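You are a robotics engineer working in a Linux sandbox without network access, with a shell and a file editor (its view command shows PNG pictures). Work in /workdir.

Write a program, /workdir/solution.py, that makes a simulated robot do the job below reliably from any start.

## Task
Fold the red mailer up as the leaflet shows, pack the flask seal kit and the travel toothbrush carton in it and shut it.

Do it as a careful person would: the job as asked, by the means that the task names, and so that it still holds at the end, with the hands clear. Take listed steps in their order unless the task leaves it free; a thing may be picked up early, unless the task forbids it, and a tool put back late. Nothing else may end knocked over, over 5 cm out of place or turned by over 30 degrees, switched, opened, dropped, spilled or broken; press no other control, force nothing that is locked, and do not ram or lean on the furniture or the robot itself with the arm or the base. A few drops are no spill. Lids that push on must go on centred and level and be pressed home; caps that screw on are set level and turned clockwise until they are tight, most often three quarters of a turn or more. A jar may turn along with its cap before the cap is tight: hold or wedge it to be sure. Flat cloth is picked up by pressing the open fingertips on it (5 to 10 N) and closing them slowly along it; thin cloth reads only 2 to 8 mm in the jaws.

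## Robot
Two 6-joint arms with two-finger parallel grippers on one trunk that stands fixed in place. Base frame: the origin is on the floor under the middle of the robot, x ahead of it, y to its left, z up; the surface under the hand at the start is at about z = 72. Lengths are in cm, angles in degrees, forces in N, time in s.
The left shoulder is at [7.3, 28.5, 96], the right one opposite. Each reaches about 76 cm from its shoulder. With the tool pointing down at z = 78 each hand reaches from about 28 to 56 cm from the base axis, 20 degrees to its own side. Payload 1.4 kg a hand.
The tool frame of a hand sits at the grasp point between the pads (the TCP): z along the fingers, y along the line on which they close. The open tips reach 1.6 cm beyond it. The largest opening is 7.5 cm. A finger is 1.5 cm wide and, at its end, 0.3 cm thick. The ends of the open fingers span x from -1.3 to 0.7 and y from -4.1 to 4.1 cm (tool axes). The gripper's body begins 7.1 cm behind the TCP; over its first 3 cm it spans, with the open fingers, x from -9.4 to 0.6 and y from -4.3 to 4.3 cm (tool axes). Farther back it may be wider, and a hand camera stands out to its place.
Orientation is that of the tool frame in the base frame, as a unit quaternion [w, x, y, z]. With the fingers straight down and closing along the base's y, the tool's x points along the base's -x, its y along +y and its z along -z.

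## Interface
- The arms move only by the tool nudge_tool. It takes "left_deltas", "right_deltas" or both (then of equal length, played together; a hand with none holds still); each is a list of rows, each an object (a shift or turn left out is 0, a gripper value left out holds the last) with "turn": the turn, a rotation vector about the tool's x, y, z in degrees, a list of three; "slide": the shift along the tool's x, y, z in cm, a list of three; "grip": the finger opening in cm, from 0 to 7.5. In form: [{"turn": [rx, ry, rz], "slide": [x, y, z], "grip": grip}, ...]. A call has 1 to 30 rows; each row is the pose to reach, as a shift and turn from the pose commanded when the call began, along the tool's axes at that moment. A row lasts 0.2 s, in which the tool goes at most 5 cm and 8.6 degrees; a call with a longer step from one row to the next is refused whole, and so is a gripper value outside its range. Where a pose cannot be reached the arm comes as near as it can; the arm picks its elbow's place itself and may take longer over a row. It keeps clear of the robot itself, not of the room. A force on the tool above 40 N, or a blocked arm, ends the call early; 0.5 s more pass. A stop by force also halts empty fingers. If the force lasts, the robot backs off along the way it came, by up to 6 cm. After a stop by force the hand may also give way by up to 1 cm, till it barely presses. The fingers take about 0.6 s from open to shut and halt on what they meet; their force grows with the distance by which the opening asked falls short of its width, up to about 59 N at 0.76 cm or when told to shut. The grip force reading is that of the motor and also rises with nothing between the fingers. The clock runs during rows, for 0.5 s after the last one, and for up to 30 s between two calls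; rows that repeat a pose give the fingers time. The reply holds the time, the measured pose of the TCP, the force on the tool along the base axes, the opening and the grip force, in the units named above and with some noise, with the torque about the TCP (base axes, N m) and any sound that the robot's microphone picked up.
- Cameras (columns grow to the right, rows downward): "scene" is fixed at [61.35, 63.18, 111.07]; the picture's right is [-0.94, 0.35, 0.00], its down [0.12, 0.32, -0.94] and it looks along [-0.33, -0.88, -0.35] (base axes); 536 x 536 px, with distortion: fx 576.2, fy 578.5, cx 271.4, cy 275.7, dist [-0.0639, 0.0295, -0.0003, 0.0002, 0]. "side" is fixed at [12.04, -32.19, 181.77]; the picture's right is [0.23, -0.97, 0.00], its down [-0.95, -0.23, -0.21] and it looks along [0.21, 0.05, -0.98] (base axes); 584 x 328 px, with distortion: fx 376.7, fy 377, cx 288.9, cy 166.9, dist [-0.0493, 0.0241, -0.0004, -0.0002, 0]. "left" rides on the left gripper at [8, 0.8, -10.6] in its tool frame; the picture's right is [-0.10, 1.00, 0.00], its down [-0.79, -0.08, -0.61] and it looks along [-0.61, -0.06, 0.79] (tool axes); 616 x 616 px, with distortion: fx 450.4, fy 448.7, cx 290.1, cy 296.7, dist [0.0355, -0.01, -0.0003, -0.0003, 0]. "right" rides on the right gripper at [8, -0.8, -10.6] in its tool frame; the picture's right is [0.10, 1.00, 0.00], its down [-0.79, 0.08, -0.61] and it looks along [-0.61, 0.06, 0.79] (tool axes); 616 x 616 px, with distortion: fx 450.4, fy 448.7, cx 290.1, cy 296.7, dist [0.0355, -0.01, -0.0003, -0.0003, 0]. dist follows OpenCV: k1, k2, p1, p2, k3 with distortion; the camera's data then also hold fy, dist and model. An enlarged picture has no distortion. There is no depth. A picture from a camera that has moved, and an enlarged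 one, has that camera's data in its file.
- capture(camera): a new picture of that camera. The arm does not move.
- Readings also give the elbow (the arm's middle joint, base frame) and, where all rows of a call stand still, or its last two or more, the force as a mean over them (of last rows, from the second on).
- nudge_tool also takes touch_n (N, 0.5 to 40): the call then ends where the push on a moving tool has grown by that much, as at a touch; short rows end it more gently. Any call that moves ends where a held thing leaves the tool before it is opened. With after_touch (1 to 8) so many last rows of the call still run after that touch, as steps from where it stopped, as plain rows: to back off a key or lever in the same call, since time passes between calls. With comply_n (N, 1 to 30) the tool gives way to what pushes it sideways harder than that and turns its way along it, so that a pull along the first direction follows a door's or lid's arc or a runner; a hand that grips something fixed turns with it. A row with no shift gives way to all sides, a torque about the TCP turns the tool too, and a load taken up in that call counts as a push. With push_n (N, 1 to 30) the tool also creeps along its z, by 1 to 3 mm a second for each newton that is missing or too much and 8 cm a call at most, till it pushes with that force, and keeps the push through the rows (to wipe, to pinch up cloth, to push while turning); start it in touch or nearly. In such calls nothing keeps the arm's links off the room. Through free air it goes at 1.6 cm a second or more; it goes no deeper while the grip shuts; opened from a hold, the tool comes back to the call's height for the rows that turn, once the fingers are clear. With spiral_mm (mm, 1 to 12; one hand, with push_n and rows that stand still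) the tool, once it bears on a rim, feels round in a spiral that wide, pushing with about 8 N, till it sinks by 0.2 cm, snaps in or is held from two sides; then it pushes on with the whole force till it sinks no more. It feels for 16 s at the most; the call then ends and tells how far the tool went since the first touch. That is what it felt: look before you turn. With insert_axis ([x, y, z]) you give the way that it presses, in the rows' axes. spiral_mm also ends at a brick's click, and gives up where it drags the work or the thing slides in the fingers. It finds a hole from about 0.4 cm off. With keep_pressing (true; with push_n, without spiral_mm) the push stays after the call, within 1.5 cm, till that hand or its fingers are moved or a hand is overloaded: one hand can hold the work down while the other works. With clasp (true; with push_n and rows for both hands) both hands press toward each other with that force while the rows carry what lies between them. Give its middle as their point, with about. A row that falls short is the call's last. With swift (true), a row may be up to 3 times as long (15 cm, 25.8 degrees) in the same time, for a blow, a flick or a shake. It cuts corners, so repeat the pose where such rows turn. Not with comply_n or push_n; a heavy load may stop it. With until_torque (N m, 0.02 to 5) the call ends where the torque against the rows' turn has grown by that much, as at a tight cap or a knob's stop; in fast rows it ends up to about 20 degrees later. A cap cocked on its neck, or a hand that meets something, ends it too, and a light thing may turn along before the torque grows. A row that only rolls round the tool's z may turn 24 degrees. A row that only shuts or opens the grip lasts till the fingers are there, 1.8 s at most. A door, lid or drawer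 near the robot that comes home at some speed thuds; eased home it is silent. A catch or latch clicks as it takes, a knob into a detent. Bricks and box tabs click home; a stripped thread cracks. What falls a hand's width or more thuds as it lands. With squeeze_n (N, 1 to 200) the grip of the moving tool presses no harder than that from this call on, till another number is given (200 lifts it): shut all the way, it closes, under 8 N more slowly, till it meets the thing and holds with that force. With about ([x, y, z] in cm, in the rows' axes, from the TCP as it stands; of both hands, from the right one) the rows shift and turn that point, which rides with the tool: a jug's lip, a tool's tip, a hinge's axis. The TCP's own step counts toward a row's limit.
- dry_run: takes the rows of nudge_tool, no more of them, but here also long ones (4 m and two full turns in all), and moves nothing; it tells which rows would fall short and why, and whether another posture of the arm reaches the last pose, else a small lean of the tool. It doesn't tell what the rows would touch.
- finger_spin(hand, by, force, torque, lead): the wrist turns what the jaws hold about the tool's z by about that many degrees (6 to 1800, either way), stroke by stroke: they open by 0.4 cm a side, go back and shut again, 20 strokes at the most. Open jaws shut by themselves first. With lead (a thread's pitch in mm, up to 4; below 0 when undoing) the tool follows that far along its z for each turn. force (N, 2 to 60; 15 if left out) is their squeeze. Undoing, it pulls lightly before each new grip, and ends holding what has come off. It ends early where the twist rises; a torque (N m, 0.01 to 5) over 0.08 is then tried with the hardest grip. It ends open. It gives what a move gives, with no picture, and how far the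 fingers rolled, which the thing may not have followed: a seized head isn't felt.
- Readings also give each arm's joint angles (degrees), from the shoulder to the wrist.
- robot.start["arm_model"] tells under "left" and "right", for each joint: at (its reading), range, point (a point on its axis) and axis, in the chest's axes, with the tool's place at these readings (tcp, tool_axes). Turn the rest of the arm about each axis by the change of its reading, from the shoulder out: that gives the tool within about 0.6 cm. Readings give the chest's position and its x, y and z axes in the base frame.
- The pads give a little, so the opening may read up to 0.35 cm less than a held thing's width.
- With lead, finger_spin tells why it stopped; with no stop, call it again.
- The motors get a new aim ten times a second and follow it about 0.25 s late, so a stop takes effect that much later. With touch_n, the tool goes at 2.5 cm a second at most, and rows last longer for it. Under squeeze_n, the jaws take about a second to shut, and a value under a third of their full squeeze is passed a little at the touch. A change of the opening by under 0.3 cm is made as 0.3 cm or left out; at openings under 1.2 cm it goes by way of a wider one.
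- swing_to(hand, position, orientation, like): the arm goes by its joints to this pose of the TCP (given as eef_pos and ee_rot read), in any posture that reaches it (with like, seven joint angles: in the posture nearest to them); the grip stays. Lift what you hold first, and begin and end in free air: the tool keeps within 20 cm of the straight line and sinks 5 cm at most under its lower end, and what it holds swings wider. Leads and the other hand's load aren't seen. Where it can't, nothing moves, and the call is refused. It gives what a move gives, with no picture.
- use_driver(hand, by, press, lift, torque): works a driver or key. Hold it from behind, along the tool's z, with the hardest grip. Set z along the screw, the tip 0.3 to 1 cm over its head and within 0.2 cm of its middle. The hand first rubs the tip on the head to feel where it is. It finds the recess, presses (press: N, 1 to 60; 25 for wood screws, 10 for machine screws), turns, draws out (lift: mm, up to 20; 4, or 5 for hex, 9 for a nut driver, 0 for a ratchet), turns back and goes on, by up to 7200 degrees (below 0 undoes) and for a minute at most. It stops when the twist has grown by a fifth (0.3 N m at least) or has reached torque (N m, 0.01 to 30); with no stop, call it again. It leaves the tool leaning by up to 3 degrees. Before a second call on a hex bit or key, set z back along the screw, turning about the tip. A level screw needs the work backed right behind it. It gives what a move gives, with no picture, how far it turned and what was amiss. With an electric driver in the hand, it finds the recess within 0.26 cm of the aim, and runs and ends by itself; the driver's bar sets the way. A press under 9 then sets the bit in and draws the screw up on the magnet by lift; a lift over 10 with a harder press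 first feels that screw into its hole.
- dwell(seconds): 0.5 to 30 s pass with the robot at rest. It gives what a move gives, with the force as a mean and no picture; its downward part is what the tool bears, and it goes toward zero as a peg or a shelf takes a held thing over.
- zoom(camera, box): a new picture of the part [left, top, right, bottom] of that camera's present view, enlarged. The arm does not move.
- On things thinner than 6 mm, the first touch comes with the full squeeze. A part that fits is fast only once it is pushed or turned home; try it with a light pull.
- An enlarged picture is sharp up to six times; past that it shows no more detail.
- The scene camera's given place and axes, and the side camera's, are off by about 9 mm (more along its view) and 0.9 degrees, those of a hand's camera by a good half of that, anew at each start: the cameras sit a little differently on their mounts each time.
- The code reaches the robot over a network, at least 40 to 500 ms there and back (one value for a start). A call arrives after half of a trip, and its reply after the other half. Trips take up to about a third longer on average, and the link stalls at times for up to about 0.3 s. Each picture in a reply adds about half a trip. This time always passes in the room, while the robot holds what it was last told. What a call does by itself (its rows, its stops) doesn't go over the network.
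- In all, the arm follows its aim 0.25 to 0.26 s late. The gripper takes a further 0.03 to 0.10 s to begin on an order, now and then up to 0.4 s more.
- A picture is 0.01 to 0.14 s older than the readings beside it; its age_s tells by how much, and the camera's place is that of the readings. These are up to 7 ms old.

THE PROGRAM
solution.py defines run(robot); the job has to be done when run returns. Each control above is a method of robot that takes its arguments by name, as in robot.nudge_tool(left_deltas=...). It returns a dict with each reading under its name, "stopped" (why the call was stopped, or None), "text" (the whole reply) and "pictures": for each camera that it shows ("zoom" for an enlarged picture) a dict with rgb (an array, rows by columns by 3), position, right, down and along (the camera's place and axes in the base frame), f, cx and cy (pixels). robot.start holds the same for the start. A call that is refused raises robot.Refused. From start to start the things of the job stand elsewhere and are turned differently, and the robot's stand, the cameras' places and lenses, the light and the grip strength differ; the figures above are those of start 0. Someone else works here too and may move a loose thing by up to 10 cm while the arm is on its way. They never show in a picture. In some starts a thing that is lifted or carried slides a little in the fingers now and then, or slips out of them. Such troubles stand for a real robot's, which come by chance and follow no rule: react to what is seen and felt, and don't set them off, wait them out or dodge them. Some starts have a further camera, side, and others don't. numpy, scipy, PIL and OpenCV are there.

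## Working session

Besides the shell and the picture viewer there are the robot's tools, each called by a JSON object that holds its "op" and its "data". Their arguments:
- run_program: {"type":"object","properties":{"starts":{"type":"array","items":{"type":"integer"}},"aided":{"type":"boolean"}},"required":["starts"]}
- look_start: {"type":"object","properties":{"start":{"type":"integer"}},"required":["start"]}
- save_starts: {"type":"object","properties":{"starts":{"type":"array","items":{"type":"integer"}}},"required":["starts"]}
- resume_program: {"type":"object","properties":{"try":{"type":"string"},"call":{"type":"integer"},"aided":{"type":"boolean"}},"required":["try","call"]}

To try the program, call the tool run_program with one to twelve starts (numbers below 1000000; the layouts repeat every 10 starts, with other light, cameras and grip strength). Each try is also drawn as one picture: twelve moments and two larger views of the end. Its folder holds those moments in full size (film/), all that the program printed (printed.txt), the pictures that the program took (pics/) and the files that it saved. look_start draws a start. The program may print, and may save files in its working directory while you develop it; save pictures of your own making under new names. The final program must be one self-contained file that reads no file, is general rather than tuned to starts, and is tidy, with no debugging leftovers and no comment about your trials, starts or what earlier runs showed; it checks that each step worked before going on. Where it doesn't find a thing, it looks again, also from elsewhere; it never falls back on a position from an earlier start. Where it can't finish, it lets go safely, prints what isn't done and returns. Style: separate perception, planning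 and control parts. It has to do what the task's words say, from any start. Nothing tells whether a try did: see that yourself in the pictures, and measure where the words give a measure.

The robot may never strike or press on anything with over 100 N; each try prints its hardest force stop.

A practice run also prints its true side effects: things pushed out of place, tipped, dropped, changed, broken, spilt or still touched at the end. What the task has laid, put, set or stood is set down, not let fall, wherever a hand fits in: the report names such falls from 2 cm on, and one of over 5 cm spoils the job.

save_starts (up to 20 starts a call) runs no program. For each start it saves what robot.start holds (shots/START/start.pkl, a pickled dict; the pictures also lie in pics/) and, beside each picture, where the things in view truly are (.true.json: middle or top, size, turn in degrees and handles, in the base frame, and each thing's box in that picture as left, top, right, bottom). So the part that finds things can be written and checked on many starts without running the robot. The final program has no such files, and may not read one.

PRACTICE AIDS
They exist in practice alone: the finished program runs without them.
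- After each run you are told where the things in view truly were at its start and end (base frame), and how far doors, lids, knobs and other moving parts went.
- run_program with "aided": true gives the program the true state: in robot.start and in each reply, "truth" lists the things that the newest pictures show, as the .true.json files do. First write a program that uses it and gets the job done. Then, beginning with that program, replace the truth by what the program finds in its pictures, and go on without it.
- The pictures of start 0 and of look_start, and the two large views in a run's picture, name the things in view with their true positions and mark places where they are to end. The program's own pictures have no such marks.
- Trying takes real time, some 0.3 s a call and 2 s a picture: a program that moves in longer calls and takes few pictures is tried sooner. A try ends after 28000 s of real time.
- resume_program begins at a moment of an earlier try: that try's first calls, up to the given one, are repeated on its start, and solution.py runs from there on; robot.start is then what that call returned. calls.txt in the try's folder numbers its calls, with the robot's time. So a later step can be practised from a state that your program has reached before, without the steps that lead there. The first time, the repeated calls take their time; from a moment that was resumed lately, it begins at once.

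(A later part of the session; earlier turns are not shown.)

```bash
cd /workdir; cat src/a_geom.py src/b_robot.py src/c_box.py
```

```text
import itertools
import math
from collections import namedtuple

import cv2
import numpy as np
from scipy.optimize import least_squares
from scipy.spatial.transform import Rotation

TABLE_Z = 72.0
UP = np.array([0.0, 0.0, 1.0])


class Trouble(Exception):
    """A step that could not be done."""


# ===========================================================================
# Geometry (cm and degrees; poses are 4 x 4 matrices, single or stacked)
# ===========================================================================

def sind(deg):
    return np.sin(np.radians(deg))


def cosd(deg):
    return np.cos(np.radians(deg))


def bearing(x, y):
    return np.degrees(np.arctan2(y, x))


def wrap(deg):
    return (deg + 180.0) % 360.0 - 180.0


def unit(v):
    v = np.asarray(v, float)
    return v / np.linalg.norm(v, axis=-1, keepdims=True)


def rot(axis, deg):
    x, y, z = unit(axis)
    K = np.array([[0, -z, y], [z, 0, -x], [-y, x, 0]])
    a = np.radians(np.asarray(deg, float))[..., None, None]
    return np.eye(3) + np.sin(a) * K + (1 - np.cos(a)) * (K @ K)


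def rotvec(R):
    return Rotation.from_matrix(R).as_rotvec(degrees=True)


def from_rotvec(v):
    return Rotation.from_rotvec(np.array(v, float), degrees=True).as_matrix()


def pose(R=np.eye(3), p=(0, 0, 0)):
    R, p = np.asarray(R, float), np.asarray(p, float)
    T = np.zeros(np.broadcast_shapes(R.shape[:-2], p.shape[:-1]) + (4, 4))
    T[..., :3, :3], T[..., :3, 3], T[..., 3, 3] = R, p, 1
    return T


def inv(T):
    R = T[..., :3, :3].swapaxes(-1, -2)
    return pose(R, -(R @ T[..., :3, 3:])[..., 0])


def apply(T, P):
    P = np.asarray(P, float)
    if P.ndim == 1:
        return T[..., :3, :3] @ P + T[..., :3, 3]
    return P @ T[..., :3, :3].swapaxes(-1, -2) + T[..., None, :3, 3]


def turn_about(point, axis, deg):
    R = rot(axis, deg)
    point = np.asarray(point, float)
    return pose(R, point - R @ point)


def shifted(T, d):
    return pose(T[..., :3, :3], T[..., :3, 3] + np.asarray(d, float))


def on_table(x, y, yaw):
    return pose(rot(UP, yaw), (x, y, TABLE_Z))


def blend(A, B, s, point=(0, 0, 0)):
    """The pose part of the way from A to B, with the given point of it moving in a straight line."""
    R = A[:3, :3] @ from_rotvec(s * rotvec(A[:3, :3].T @ B[:3, :3]))
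    return pose(R, (1 - s) * apply(A, point) + s * apply(B, point) - R @ np.asarray(point, float))


def gap(A, B):
    """Distance and angle between two poses."""
    return (float(np.linalg.norm(A[:3, 3] - B[:3, 3])),
            float(np.linalg.norm(rotvec(A[:3, :3].T @ B[:3, :3]))))


def nearest_rotation(M):
    u, _, vt = np.linalg.svd(np.asarray(M, float))
    return u @ vt


def hand(lean_x, lean_y, camera):
    """Tool axes: fingers down with the camera toward a bearing, then the wrist leant toward +x and +y."""
    return from_rotvec((-lean_y, lean_x, 0)) @ rot(UP, camera) @ np.diag([1.0, -1.0, -1.0])


def placed(R, point, target):
    """The pose with axes R that has its own `point` at `target`."""
    return pose(R, np.asarray(target, float) - R @ np.asarray(point, float))


# ===========================================================================
# The robot: kinematics, the errors of its readings, and its bulk
# ===========================================================================

TIP = np.array([-0.2, 0.0, 1.6])
FULL_OPEN = 7.5
JOINT_STIFFNESS = np.array([80.0, 80.0, 80.0, 13.0, 12.0, 13.0])
JOINT_STICTION = np.array([0.17, 0.42, 0.28, 0.25, 0.28, 0.22])


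class Kinematics:
    """One arm: shoulder yaw, three pitches, wrist yaw and roll, from the robot's own description."""

    def __init__(self, model, chest):
        keep = [0, 1, 3, 4, 5, 6]
        self.at = np.array(model['at'], float)[keep]
        self.range = np.array(model['range'], float)[keep]
        self.point = np.array(model['point'], float)[keep] + chest
        self.axis = unit(np.array(model['axis'], float)[keep])
        self.tool = pose(nearest_rotation(np.transpose(model['tool_axes'])), np.add(model['tcp'], chest))
        T, p, axes = self.chain([0, 0, 90, 0, 90, 0])
        centre = np.array([p[4, 0], p[0, 1], p[5, 2]])
        self.sense = np.sign(axes[0, 2])
        self.wrist = apply(inv(T), centre) * (1, 0, 1)
        self.shoulder = (p[1, 0] - p[0, 0], p[1, 2])
        self.links = (p[2, 2] - p[1, 2], np.linalg.norm(p[3] - p[2]), centre[0] - p[3, 0])
        self.crook = bearing(p[3, 0] - p[2, 0], p[3, 2] - p[2, 2])

    def chain(self, q):
        """Tool pose, and each joint's point and axis, at the joint angles q."""
        q = np.asarray(q, float)
        T = pose(p=np.zeros(q.shape[:-1] + (3,)))
        points, axes = [], []
        for i in range(6):
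            points.append(apply(T, self.point[i]))
            axes.append(T[..., :3, :3] @ self.axis[i])
            T = T @ turn_about(self.point[i], self.axis[i], q[..., i] - self.at[i])
        return T @ self.tool, np.stack(points, -2), np.stack(axes, -2)

    def solve(self, T):
        """Joint angles for a tool pose; beyond the arm's length the elbow comes out of its range."""
        upper, fore, last = self.links
        d = apply(T, self.wrist) - self.point[0]
        yaw = bearing(d[..., 0], d[..., 1])
        R = rot(UP, -yaw) @ T[..., :3, :3]
        x, z = R[..., 0], R[..., 2]
        pitch = bearing(z[..., 0], -z[..., 2])
        out = np.hypot(d[..., 0], d[..., 1]) - self.shoulder[0] - last * cosd(pitch)
        up = d[..., 2] + self.point[0, 2] - self.shoulder[1] + last * sind(pitch)
        c = (out ** 2 + up ** 2 - upper ** 2 - fore ** 2) / (2 * upper * fore)
        bend = np.degrees(np.arccos(np.clip(c, -1, 1)))
        shoulder = 90 - bearing(out, up) - bearing(upper + fore * cosd(bend), fore * sind(bend))
        elbow = bend + self.crook - 100 * np.maximum(c - 1, 0)
        x0 = np.stack([-sind(pitch), 0 * pitch, -cosd(pitch)], -1)
        roll = bearing((x * x0).sum(-1), (x * np.cross(z, x0)).sum(-1))
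        swing = np.degrees(np.arcsin(np.clip(-z[..., 1], -1, 1)))
        return np.stack([self.sense * yaw, shoulder, elbow, wrap(pitch - shoulder - elbow + 90),
                         90 + self.sense * swing, self.sense * roll], -1)

    def margin(self, q):
        """Degrees left to the nearest end of a joint; a nearly straight elbow counts as one."""
        low = np.maximum(self.range[:, 0], (-180, -180, self.crook + 12, -180, 12, -180))
        high = np.minimum(self.range[:, 1], (180, 180, 180, 180, 168, 180))
        return np.minimum(q - low, high - q).min(-1)

    def gravity(self, q):
        """Rough torque of the arm's own weight on each joint (N m)."""
        T, points, axes = self.chain(q)
        torque = np.zeros(np.shape(q))
        for mass, centre, joint in ((1.5, points[..., 1:3, :].mean(-2), 1), (1.0, points[..., 2:4, :].mean(-2), 2),
                                    (0.4, points[..., 4, :], 3), (1.0, apply(T, (-4.3, 0, -10)), 5)):
            moment = (np.cross(centre[..., None, :] - points, -0.0981 * mass * UP) * axes).sum(-1)
            torque[..., :joint + 1] += moment[..., :joint + 1]
        return torque


class Errors:
    """How an arm truly lies against its readings: joint offsets, sag, its base and its camera's mount."""

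    SPREAD = np.array([0.8, 0.8, 0.8, 3.5, 2.0, 2.0] + [0.4] * 3 + [0.5] * 3
                      + [0.01, 0.1, 0.1, 0.3, 0.3, 0.3] + [0.4] * 3 + [0.3] * 3)

    def __init__(self, kin, values=None):
        self.kin = kin
        self.values = np.zeros(24) if values is None else np.asarray(values, float)
        v = self.values
        self.offset, self.sag = v[:6], v[12:18]
        self.mount = pose(from_rotvec(v[9:12]), v[6:9])
        R = from_rotvec(v[18:21])
        self.base = pose(R, v[21:24] + kin.point[0] - R @ kin.point[0])

    def true_joints(self, q):
        return q + self.offset + self.sag * self.kin.gravity(q)

    def true_pose(self, q):
        return self.base @ self.kin.chain(self.true_joints(q))[0]

    def readings(self, T):
        """The joint readings at which the tool truly has the pose T."""
        q = self.kin.solve(inv(self.base) @ T)
        return q - self.offset - self.sag * self.kin.gravity(q - self.offset)


def _finger_balls():
    """Balls [x, y, z, radius] that fill a finger whose pad lies in the plane y = 0."""
    balls = []
    for z, back, thick in ((1.38, -0.9, 0.3), (0.9, -1.3, 0.4), (0.3, -1.8, 0.55), (-0.4, -2.3, 0.75),
                           (-1.3, -3.0, 1.05), (-2.4, -4.0, 1.5), (-3.7, -5.7, 2.1), (-5.6, -9.4, 2.7)):
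        r = max(thick / 2, 0.2)
        count = max(2, math.ceil((0.55 - back - 2 * r) / (1.8 * r)) + 1)
        balls += [(x, thick / 2, z, r) for x in np.linspace(back + r, 0.55 - r, count)]
    return np.array(balls)


def _palm_balls():
    balls = [(x, y, -8.5, 1.5) for x in (-8.0, -5.6, -3.2, -0.8) for y in (-2.9, -1.0, 1.0, 2.9)]
    balls += [(-4.3, 0, z, 3.1) for z in (-11.5, -14.0, -16.5, -19.0)]
    balls += [(x, 0.15 * x, -11.5, 1.0) for x in (0.0, 1.6, 3.2, 4.8, 6.4)]
    return np.array(balls + [(8.6, 1.3, -11.2, 1.9)])


FINGER_BALLS, PALM_BALLS = _finger_balls(), _palm_balls()
FINGERS = 2 * len(FINGER_BALLS)
BALL_RADII = np.r_[FINGER_BALLS[:, 3], FINGER_BALLS[:, 3], PALM_BALLS[:, 3], [3.6] * 7, 3.2, 3.2, 3.0]
BALL_DEPTH = np.r_[FINGER_BALLS[:, 2], FINGER_BALLS[:, 2], np.full(len(BALL_RADII) - FINGERS, -10.0)]


def finger_centres(opening):
    finger = FINGER_BALLS[:, :3] + np.multiply.outer(opening, (0, 0.5, 0))[..., None, :]
    return np.concatenate([finger, finger * (1, -1, 1)], -2)


def resting(R, opening, point, target):
    """The pose with axes R that has `point` over the target and its lowest fingertip at the target's height."""
    T = placed(R, point, target)
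    lowest = (apply(T, finger_centres(opening))[:, 2] - BALL_RADII[:FINGERS]).min()
    return shifted(T, (target[2] - lowest) * UP)


class Arm:
    """What is known of one arm: where it is, and what it was last told."""

    def __init__(self, name, start):
        self.name = name
        self.side = 1 if name == 'left' else -1
        self.kin = Kinematics(start['arm_model'][name], np.array(start['chest position'], float))
        self.errors = Errors(self.kin)
        self.read(start)
        self.forget_aim()

    def read(self, reply):
        w, x, y, z = reply[self.name + '_ee_rot']
        self.raw = pose(Rotation.from_quat((x, y, z, w)).as_matrix(), reply[self.name + '_eef_pos'])
        self.q = self.kin.solve(self.raw)
        self.pose = self.errors.true_pose(self.q)
        self.force = np.array(reply.get(self.name + '_mean force', reply[self.name + '_wrist_force']))
        self.opening = reply[self.name + '_grip_width']

    def forget_aim(self):
        self.sent, self.aim = self.raw, self.pose
        self.push, self.point, self.grip = np.zeros(3), TIP, self.opening
        self.wanted, self.lead = self.q, np.zeros(6)

    def margin(self, T):
        return self.kin.margin(self.errors.readings(T))

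    def order(self, T, push):
        """The next pose to ask for, so that the soft, sticky arm gets to the true pose T and exerts `push`."""
        q = self.errors.readings(T)
        self.lead = np.clip(self.lead + 2.5 * (q - self.wanted), -JOINT_STICTION, JOINT_STICTION)
        self.wanted = q
        _, points, axes = self.kin.chain(q + self.errors.offset)
        torque = np.cross(axes, apply(T, self.point) - points) @ push / 100
        q = q + self.lead + np.degrees(torque / JOINT_STIFFNESS)
        return self.kin.chain(np.clip(q, self.kin.range[:, 0] + 1, self.kin.range[:, 1] - 1))[0]

    def balls(self, T, opening):
        """Centres of the balls that fill the fingers, hand and forearm (radii: BALL_RADII)."""
        _, points, _ = self.kin.chain(self.kin.solve(T))
        elbow, pitch = points[..., 2, :], points[..., 3, :]
        centre = apply(T, self.kin.wrist)
        out = unit(points[..., 4, :] - centre)
        arm = [elbow + s * (pitch - elbow) for s in np.linspace(0, 1, 7)]
        arm += [centre + 5 * out, centre + 8 * out, (pitch + centre + 7 * out) / 2]
        fingers = apply(T, finger_centres(np.broadcast_to(opening, T.shape[:-2])))
        return np.concatenate([fingers, apply(T, PALM_BALLS[:, :3] * (1, self.side, 1)), np.stack(arm, -2)], -2)


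# ===========================================================================
# The mailer: u runs to its right, v to its back, w up; origin under the base's middle
# ===========================================================================

CARD = 0.26


def _mirror(points):
    return [(-u, v) for u, v in reversed(points)]


def _panels():
    """name: (parent, point on the crease, crease axis, outline on the flat blank)."""
    notch = [(1.08 * math.cos(a), -11.45 + 1.08 * math.sin(a)) for a in np.linspace(math.pi, 0, 7)]
    corner = [(6.07 + 2.2 * math.cos(a), 25.0 + 2.2 * math.sin(a)) for a in np.linspace(0, math.pi / 2, 5)]
    panels = {
        'base': (None, None, None, [(-9.84, -5.15), (9.84, -5.15), (9.84, 5.15), (-9.84, 5.15)]),
        'front': ('base', (0, -5.15), (-1, 0),
                  [(-9.55, -11.45)] + notch + [(9.55, -11.45), (9.55, -5.15), (-9.55, -5.15)]),
        'back': ('base', (0, 5.15), (1, 0), [(-9.55, 5.15), (9.55, 5.15), (9.55, 11.5), (-9.55, 11.5)]),
        'lid': ('back', (0, 11.5), (1, 0), [(-8.75, 11.5), (8.75, 11.5), (8.75, 21.35), (-8.75, 21.35)]),
        'flap': ('lid', (0, 21.3), (1, 0), [(-8.27, 21.3), (8.27, 21.3)] + corner + _mirror(corner)),
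    }
    ear = [(9.5, 5.5), (13.8, 5.5), (14.25, 5.95), (14.25, 9.66), (11.8, 11.11), (9.5, 11.28)]
    sided = {
        'front_ear': ('front', 9.5, [(u, -v) for u, v in reversed(ear)]),
        'back_ear': ('back', 9.5, ear),
        'outer': ('base', 9.84, [(9.84, -5.31), (16.17, -5.31), (16.17, 5.31), (9.84, 5.31)]),
        'top': ('outer', 16.13, [(16.13, -4.88), (16.8, -4.86), (16.8, 4.86), (16.13, 4.88)]),
        'inner': ('top', 16.8, [(16.8, -4.86), (22.97, -4.56), (22.97, 4.56), (16.8, 4.86)]),
        'wing': ('lid', 8.69, [(8.69, 11.8), (9.63, 11.9), (10.47, 12.23), (11.36, 12.79), (12.45, 13.79),
                               (13.24, 14.72), (14.12, 16.05), (14.12, 18.85), (8.69, 20.9)]),
    }
    for side, s in (('R', 1), ('L', -1)):
        for name, (parent, u, outline) in sided.items():
            parent = parent + side if parent in sided else parent
            panels[name + side] = (parent, (s * u, 0), (0, -s), outline if s > 0 else _mirror(outline))
    return panels


PANELS = _panels()
CREASES = [name for name in PANELS if name != 'base']


def panel_frames(angles):
    """Each panel's map from the flat blank into the box's frame."""
    frames = {'base': np.eye(4)}
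    for name in CREASES:
        parent, point, axis, _ = PANELS[name]
        a = angles.get(name, 0.0)
        frames[name] = frames[parent] @ turn_about((*point, CARD / 2), (*axis, 0), a) if a else frames[parent]
    return frames


def _hull(outline):
    """Outward edge normals and offsets of an outline's convex hull."""
    corners = cv2.convexHull(np.array(outline, np.float32))[:, 0].astype(float)
    normals = unit((np.roll(corners, -1, 0) - corners)[:, ::-1] * (1, -1))
    normals *= np.sign(((corners - corners.mean(0)) * normals).sum(1))[:, None]
    return normals, (normals * corners).sum(1)


HULLS = {name: _hull(panel[3]) for name, panel in PANELS.items()}


class Mailer:
    """Where the mailer lies and how far each crease is bent."""

    def __init__(self, x, y, yaw, angles=None):
        self.x, self.y, self.yaw = float(x), float(y), float(wrap(yaw))
        self.angles = dict(dict.fromkeys(CREASES, 0.0), **(angles or {}))
        self.pose = on_table(x, y, yaw)

    def bent(self, **angles):
        return Mailer(self.x, self.y, self.yaw, dict(self.angles, **angles))

    def at(self, x, y, yaw):
        return Mailer(x, y, yaw, self.angles)

    def frames(self):
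        return {name: self.pose @ F for name, F in panel_frames(self.angles).items()}

    def gaps(self, points):
        """Distance of the points from each panel."""
        result = {}
        for name, F in self.frames().items():
            P = apply(inv(F), points)
            normals, offsets = HULLS[name]
            beside = np.maximum((P[..., :2] @ normals.T - offsets).max(-1), 0)
            result[name] = np.hypot(beside, np.maximum(np.abs(P[..., 2] - CARD / 2) - CARD / 2, 0))
        return result
```

```bash
cd /workdir; cat src/e_plan.py src/f_rig.py src/g_moves.py
```

```text
# ===========================================================================
# Planning: what the arms must keep clear of, and ways through it
# ===========================================================================

Step = namedtuple('Step', 'pose grip push', defaults=(None, None))
Item = namedtuple('Item', 'pose size')


def box_gap(points, centre, size):
    """Distance of points from a box that is square to their axes."""
    return np.linalg.norm(np.maximum(np.abs(points - centre) - np.multiply(size, 0.5), 0), axis=-1)


class Room:
    """The things on the table as last seen."""

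    KEEP_OUT = (((0, 0, 75), (34.4, 108, 30)), ((-4, 0, 110), (20, 44, 60)), ((85, -60, 85), (50, 84, 40)))

    def __init__(self):
        self.mailer = None
        self.items = {}
        self.table_x = 32.0

    def gaps(self, points):
        """Distance of the points from each thing."""
        result = {'table': points[..., 2] - TABLE_Z}
        for i, (centre, size) in enumerate(self.KEEP_OUT):
            result['zone%d' % i] = box_gap(points, centre, size)
        for name, item in self.items.items():
            result[name] = box_gap(apply(inv(item.pose), points), 0, item.size)
        if self.mailer is not None:
            result.update(self.mailer.gaps(points))
        return result

    def clearance(self, arm, T, opening, other=None, skip=()):
        """The least gap between the arm and anything else, at each of the stacked poses T."""
        centres = arm.balls(T, opening)
        least = (np.min([g for name, g in self.gaps(centres).items() if name not in skip], 0) - BALL_RADII).min(-1)
        if other is not None:
            least = np.minimum(least, arms_gap(centres, other.balls(other.pose, other.opening)) - ARMS_APART)
        return least


ARMS_APART = 1.0


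def arms_gap(centres, others):
    a, b = centres[..., COARSE, :], others[..., COARSE, :]
    d = np.linalg.norm(a[..., :, None, :] - b[..., None, :, :], axis=-1)
    return (d - BALL_RADII[COARSE, None] - BALL_RADII[COARSE]).min((-1, -2))


COARSE = np.flatnonzero((BALL_RADII > 0.5) | (BALL_DEPTH > 1))
JOINT_REACH = np.array([0.8, 0.8, 0.7, 0.5, 0.4, 0.2])


def plan_transit(room, arm, other, goal, opening, berth=2.0):
    """Poses that lead the arm to the goal through free air, found by two trees that grow in joint space."""
    kin = arm.kin
    ends = [kin.solve(arm.aim), kin.solve(goal)]
    end_poses = kin.chain(ends)[0]
    end_gaps = room.clearance(arm, end_poses, opening, other)
    least_margin = min(3.0, arm.margin(end_poses).min() - 0.5)

    def length(a, b):
        return np.abs(a - b) @ JOINT_REACH

    def line(a, b, step):
        return np.linspace(a, b, int(length(a, b) / step) + 2)[1:]

    def free(a, b):
        q = line(a, b, 2.0)
        T = kin.chain(q)[0]
        need = np.min([np.minimum(berth, g - 0.25 + 0.08 * length(q, e)) for g, e in zip(end_gaps, ends)], 0)
        return arm.margin(T).min() >= least_margin and (room.clearance(arm, T, opening, other) >= need).all()

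    def search():
        rng = np.random.default_rng(0)
        trees = [[[ends[0]]], [[ends[1]]]]
        for k in range(600):
            mine, theirs = trees[k % 2], trees[1 - k % 2]
            if k < 8:
                target = kin.solve(shifted(end_poses[k % 2], (6, 12, 20, 28)[k // 2] * unit((-(k // 4) / 2, 0, 1))))
            else:
                target = ends[0] + rng.uniform(-0.1, 1.1, 6) * (ends[1] - ends[0]) + rng.normal(0, 22, 6)
            branch = min(mine, key=lambda path: length(path[-1], target))
            target = branch[-1] + (target - branch[-1]) * min(1, 40 / (length(branch[-1], target) + 1e-6))
            if not free(branch[-1], target):
                continue
            mine.append(branch + [target])
            for far in sorted(theirs, key=lambda path: length(path[-1], target))[:3]:
                if free(target, far[-1]):
                    return (mine[-1] + far[::-1])[::1 - 2 * (k % 2)]
        raise Trouble('no free way for the %s arm' % arm.name)

    path = ends if free(*ends) else search()
    i = 0
    while i < len(path) - 2:
        j = next(j for j in range(len(path) - 1, i, -1) if j == i + 1 or free(path[i], path[j]))
        path, i = path[:i + 1] + path[j:], i + 1
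    return list(kin.chain(np.concatenate([line(a, b, 5.0) for a, b in zip(path, path[1:])]))[0][:-1]) + [goal]


# ===========================================================================
# Control
# ===========================================================================

class Rig:
    """Plays true poses on the two soft arms."""

    ROW_TIME = 0.2

    def __init__(self, robot, room):
        self.robot, self.room = robot, room
        self.left, self.right = Arm('left', robot.start), Arm('right', robot.start)
        self.arms = (self.left, self.right)
        self.adrift = set(self.arms)

    def other(self, arm):
        return self.left if arm is self.right else self.right

    def on_side(self, side):
        return self.right if side > 0 else self.left

    def call(self, control, **arguments):
        try:
            reply = getattr(self.robot, control)(**arguments)
        except self.robot.Refused as refusal:
            raise Trouble('%s was refused: %s' % (control, refusal))
        if 'left_eef_pos' in reply:
            for arm in self.arms:
                arm.read(reply)
        return reply

    def wait(self, seconds):
        self.call('dwell', seconds=seconds)

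    def _rows(self, paths, speed, turn):
        """The steps of each arm, cut into rows that the arms play together."""
        rows = {arm: [Step(arm.aim, None, arm.push)] for arm in paths}
        for steps in zip(*paths.values()):
            legs, count = {}, 1
            for arm, step in zip(paths, steps):
                last = rows[arm][-1]
                step = step if isinstance(step, Step) else Step(step)
                step = step._replace(push=last.push if step.push is None else np.asarray(step.push, float))
                distance, angle = gap(last.pose, step.pose)
                count = max(count, distance / speed / self.ROW_TIME, angle / turn / self.ROW_TIME,
                            np.linalg.norm(step.push - last.push) / 2.5)
                legs[arm] = last, step
            count = math.ceil(count - 1e-6)
            for arm, (last, step) in legs.items():
                rows[arm] += [Step(blend(last.pose, step.pose, s, arm.point), step.grip,
                                   last.push + s * (step.push - last.push)) for s in np.arange(1, count + 1) / count]
        return {arm: steps[1:] for arm, steps in rows.items()}

    def play(self, paths, speed=12.0, turn=30.0, hold=0, **options):
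        """Lead one or both arms through their steps; a stop or a row that falls short is trouble."""
        rows = {arm: steps + steps[-1:] * hold for arm, steps in self._rows(paths, speed, turn).items()}
        for first in range(0, len(rows[next(iter(rows))]), 30):
            arguments, orders = dict(options), {}
            for arm, steps in rows.items():
                deltas = arguments[arm.name + '_deltas'] = []
                for step in steps[first:first + 30]:
                    orders[arm] = step, arm.order(step.pose, step.push)
                    D = inv(arm.sent) @ orders[arm][1]
                    deltas.append({'slide': D[:3, 3].tolist(), 'turn': rotvec(D[:3, :3]).tolist()})
                    if step.grip is not None:
                        deltas[-1]['grip'] = arm.grip = float(np.clip(step.grip, 0, FULL_OPEN))
            reply = self.call('nudge_tool', **arguments)
            for arm, (step, order) in orders.items():
                arm.sent, arm.aim, arm.push = order, step.pose, step.push
            if reply['stopped'] or 'out of reach' in reply['text']:
                for arm in self.arms:
                    arm.forget_aim()
                    self.adrift.add(arm)
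                raise Trouble('the move ended early: %s' % (reply['stopped'] or 'out of reach'))

    def move(self, arm, *steps, **options):
        self.play({arm: steps}, **options)

    def settle(self, arm, T, tolerance=0.1, tries=3):
        """Bring the working point to its place in T; returns how far the aim had to lead it."""
        lead = np.zeros(3)
        self.move(arm, T, hold=1)
        for _ in range(tries):
            miss = apply(T, arm.point) - apply(arm.pose, arm.point)
            if np.linalg.norm(miss) < tolerance:
                break
            lead += 0.8 * miss
            self.move(arm, shifted(T, lead), hold=1)
        return lead

    def _anchor(self, arm):
        """Tell the arm an absolute pose, so that what it was last told is known again."""
        order = arm.order(arm.aim, arm.push)
        x, y, z, w = Rotation.from_matrix(order[:3, :3]).as_quat()
        self.call('swing_to', hand=arm.name, position=order[:3, 3].tolist(), orientation=[w, x, y, z],
                  like=np.insert(arm.q, 2, 0).tolist())
        arm.sent = order
        self.adrift.discard(arm)

    def go(self, arm, goal, grip=None, speed=18.0):
        """Take the hand to a pose through free air."""
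        if arm.margin(goal) < 0:
            raise Trouble('a pose is out of the %s arm\'s reach' % arm.name)
        opening = arm.opening if grip is None else max(grip, arm.opening)
        way = plan_transit(self.room, arm, self.other(arm), goal, opening)
        self.move(arm, *[Step(T, grip, (0, 0, 0)) for T in way], speed=speed, turn=36.0)
        if arm in self.adrift:
            self._anchor(arm)


class Flank:
    """The mailer's frame for work on its right (+1) or left (-1) side: u runs outward on that side."""

    def __init__(self, box, side):
        self.pose, self.side = box.pose, side
        self.letter = 'R' if side > 0 else 'L'

    def vector(self, u, v, w):
        return self.pose[:3, :3] @ (self.side * u, v, w)

    def point(self, u, v, w):
        return self.pose[:3, 3] + self.vector(u, v, w)

    def axes(self, lean_u, lean_v, camera):
        return self.pose[:3, :3] @ hand(self.side * lean_u, lean_v, 90 + self.side * (camera - 90))

    def tip(self, posture, place, point=TIP):
        return placed(self.axes(*posture), point, self.point(*place))

    def rest(self, posture, place, opening=0.0, point=TIP):
        return resting(self.axes(*posture), opening, point, self.point(*place))


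def pad_point(R, opening, outward):
    """The end of the pad of the finger that lies toward `outward`."""
    return TIP + (0, np.sign(R[:, 1] @ outward) * opening / 2, 0)


def swept(angle, radius, offset=0.0):
    """[out, up] from a crease to a point `offset` behind a panel that is bent by the angle."""
    return (radius * cosd(angle) + offset * sind(angle), radius * sind(angle) - offset * cosd(angle))


def easy_axes(arm, point):
    """Fingers down, the camera toward the arm's shoulder, and the wrist leant that way as far as the reach needs."""
    back = arm.kin.point[0, :2] - point[:2]
    lean = np.interp(np.linalg.norm(back), (45, 64), (0, 32)) * unit(back)
    return hand(*lean, bearing(*back))


Nook = namedtuple('Nook', 'place outward')


def _nook_pairs():
    """Inner corners of the blank's outline that face each other, so that two fingertips can hold it between them."""
    pairs = []
    for s in (1, -1):
        front = Nook(np.array([-14.85 * s, -5.9, 0]), unit((-s, -1, 0)))
        back = Nook(np.array([14.85 * s, 5.9, 0]), unit((s, 1, 0)))
        flap = Nook(np.array([8.9 * s, 21.45, 0]), unit((s, 0.75, 0)))
        notch = Nook(np.array([0, -11.05, 0]), unit((0, -1, 0)))
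        for pair in ((front, back), (front, flap), (notch, flap)):
            pairs += [pair, pair[::-1]]
    return pairs


NOOK_PAIRS = _nook_pairs()


def plan_drag(room, arms, goal):
    """Two fingertips in nooks of the flat blank take it toward the goal, as far as they can in one stroke.

    Returns the blank's poses and, for each arm, its nook and its poses.
    """
    box = room.mailer
    shift, turn = np.subtract(goal[:2], (box.x, box.y)), wrap(goal[2] - box.yaw)
    count = int(max(np.linalg.norm(shift) / 1.5, abs(turn) / 4)) + 2
    way = [box.at(*((box.x, box.y) + min(1.0, 1.8 * s) * shift), box.yaw + s * turn)
           for s in np.linspace(0, 1, count)]
    options = []
    for nooks in NOOK_PAIRS:
        strokes, ease = {}, np.full(count, 25.0)
        for arm, nook in zip(arms, nooks):
            points = np.array([apply(b.pose, nook.place) for b in way])
            poses = np.array([resting(easy_axes(arm, p), 0.0, TIP, p) for p in points])
            strokes[arm] = nook, poses
            ease = np.minimum(ease, np.where(points[:, 0] > room.table_x + 1, arm.margin(poses), 0))
        ease = np.minimum(ease, 2 * arms_gap(*[arm.balls(strokes[arm][1], 0.0) for arm in arms]))
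        reached = count if ease.min() > 8 else int((ease > 8).argmin())
        if reached > 1:
            options.append((reached, ease[:reached].min(),
                            {arm: (nook, poses[:reached]) for arm, (nook, poses) in strokes.items()}))
    if not options:
        raise Trouble('the blank lies where the two hands cannot take hold of it')
    reached, _, strokes = max(options, key=lambda option: option[:2])
    return way[:reached], strokes


def item_grasps(item):
    """Tool poses, in the item's frame, that take it across its width."""
    return [resting(hand(lean, tilt, camera), item.size[1], TIP, (0, 0, 0.35 - item.size[2] / 2))
            for camera in (0, 180) for lean in (0, -15, 15, -30, 30) for tilt in (0, -8, 8)]


def plan_carry(room, arms, start, grasps, goals, opening):
    """The arm, grasp and goal with which a thing is moved most easily; `room` is without that thing."""
    options = []
    for arm in arms:
        for grasp in grasps:
            T = np.array([start] + list(goals)) @ grasp
            ease = np.minimum(arm.margin(T), arm.margin(shifted(T, 5 * UP))).clip(max=25)
            ease = np.minimum(ease, 30 * room.clearance(arm, T, opening, skip=['table']))
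            upright = 0.1 * np.degrees(np.arccos(-grasp[2, 2]))
            options += [(min(ease[0], e) - upright - 0.3 * i, arm, grasp, goals[i]) for i, e in enumerate(ease[1:])]
    return max(options, key=lambda option: option[0])


class Crease:
    """A point on a crease that lies on the table, and the way in which its panel sticks out from there."""

    def __init__(self, flank, place, out, camera, tilt=0.0):
        self.origin, self.out = flank.point(*place, CARD / 2), flank.vector(*out, 0)
        self.along = flank.vector(abs(out[1]), abs(out[0]), 0)
        self._axes = lambda lean: flank.axes(*(lean * np.array(out) + tilt * np.abs(out[::-1])), camera)

    def radial(self, angle):
        return cosd(angle) * self.out + sind(angle) * UP

    def point(self, angle, radius, behind=0.0):
        return self.origin + radius * self.radial(angle) - behind * self.radial(angle + 90)

    def polar(self, point):
        d = point - self.origin
        return bearing(d @ self.out, d[2]), np.hypot(d @ self.out, d[2])

    def tip(self, lean, out, up):
        return placed(self._axes(lean), TIP, self.origin + out * self.out + (up - CARD / 2) * UP)

    def rest(self, lean, out, up, opening=0.0):
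        """Like tip, but `up` is the height of the lowest fingertip and `out` that of the outer finger's pad."""
        R = self._axes(lean)
        return resting(R, opening, self.pad(opening), self.origin + out * self.out + (up - CARD / 2) * UP)

    def pad(self, opening):
        return TIP + (0, np.sign(self._axes(0)[:, 1] @ self.out) * opening / 2, 0)

    def behind(self, lean, angle, radius, offset=0.5):
        """The shut fingers' tip against the outside of the panel."""
        return placed(self._axes(lean), TIP, self.point(angle, radius, offset))


def against(box, panel, spot, R, opening=0.0, point=TIP):
    """The pose with axes R that has `point` over a spot of a panel and the fingers just touching its outside."""
    F = box.frames()[panel]
    T = placed(R, point, apply(F, (*spot, 0)))
    P, radii = apply(inv(F) @ T, finger_centres(opening)), BALL_RADII[:FINGERS]
    normals, offsets = HULLS[panel]
    beside = np.maximum((P[:, :2] @ normals.T - offsets).max(1), 0)
    over = beside < radii
    return shifted(T, -(P[over, 2] + np.sqrt(radii[over] ** 2 - beside[over] ** 2)).max() * F[:3, 2])


def between(x, table):
    """The row of a table {x: values} at x."""
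    return [np.interp(x, list(table), column) for column in np.transpose(list(table.values()))]


def wall_grasp(box, u, lean, camera, depth=2.6):
    """The pose, in the mailer's frame, that takes the front wall by its faces."""
    F = panel_frames(box.angles)['front']
    R = F[:3, :3] @ rot((1, 0, 0), 90) @ hand(lean, 0, camera)
    return placed(R, TIP, apply(F, (u, -11.45 + depth, CARD / 2)))


def plan_turn(room, arms, goal):
    """One hand on the front wall takes the mailer toward the goal, as far as it can.

    Returns the arm, its grasp in the mailer's frame, and the mailer's poses.
    """
    box, end = room.mailer, on_table(*goal)
    count = int(max(gap(box.pose, end)[0] / 2.5, gap(box.pose, end)[1] / 8)) + 2
    poses = np.array([blend(box.pose, end, s) for s in np.linspace(0, 1, count)])
    options = []
    for arm, u, lean, camera in itertools.product(arms, (-6, -3.5, 3.5, 6), (-30, -15, 0, 15, 30), (0, 180)):
        grasp = wall_grasp(box, u, lean, camera)
        ease = arm.margin(poses @ grasp).clip(max=25)
        if ease[:2].min() < 6:
            continue
        centres = arm.balls(poses @ grasp, 3.0)
        own = box.gaps(apply(box.pose @ inv(poses), centres))
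        gaps = [g for name, g in own.items() if not name.startswith('front')]
        gaps += [g for name, g in room.gaps(centres).items() if name not in own]
        ease = np.minimum(ease, 12 * (np.min(gaps, 0) - BALL_RADII).min(-1))
        reached = count if ease.min() > 6 else int((ease > 6).argmin())
        if reached > 1:
            options.append((reached, ease[:reached].min() - 0.1 * abs(lean) - 0.3 * abs(u), arm, grasp))
    if not options:
        raise Trouble('the mailer stands where no hand can take hold of it')
    reached, _, arm, grasp = max(options, key=lambda option: option[:2])
    return arm, grasp, poses[:reached]
```

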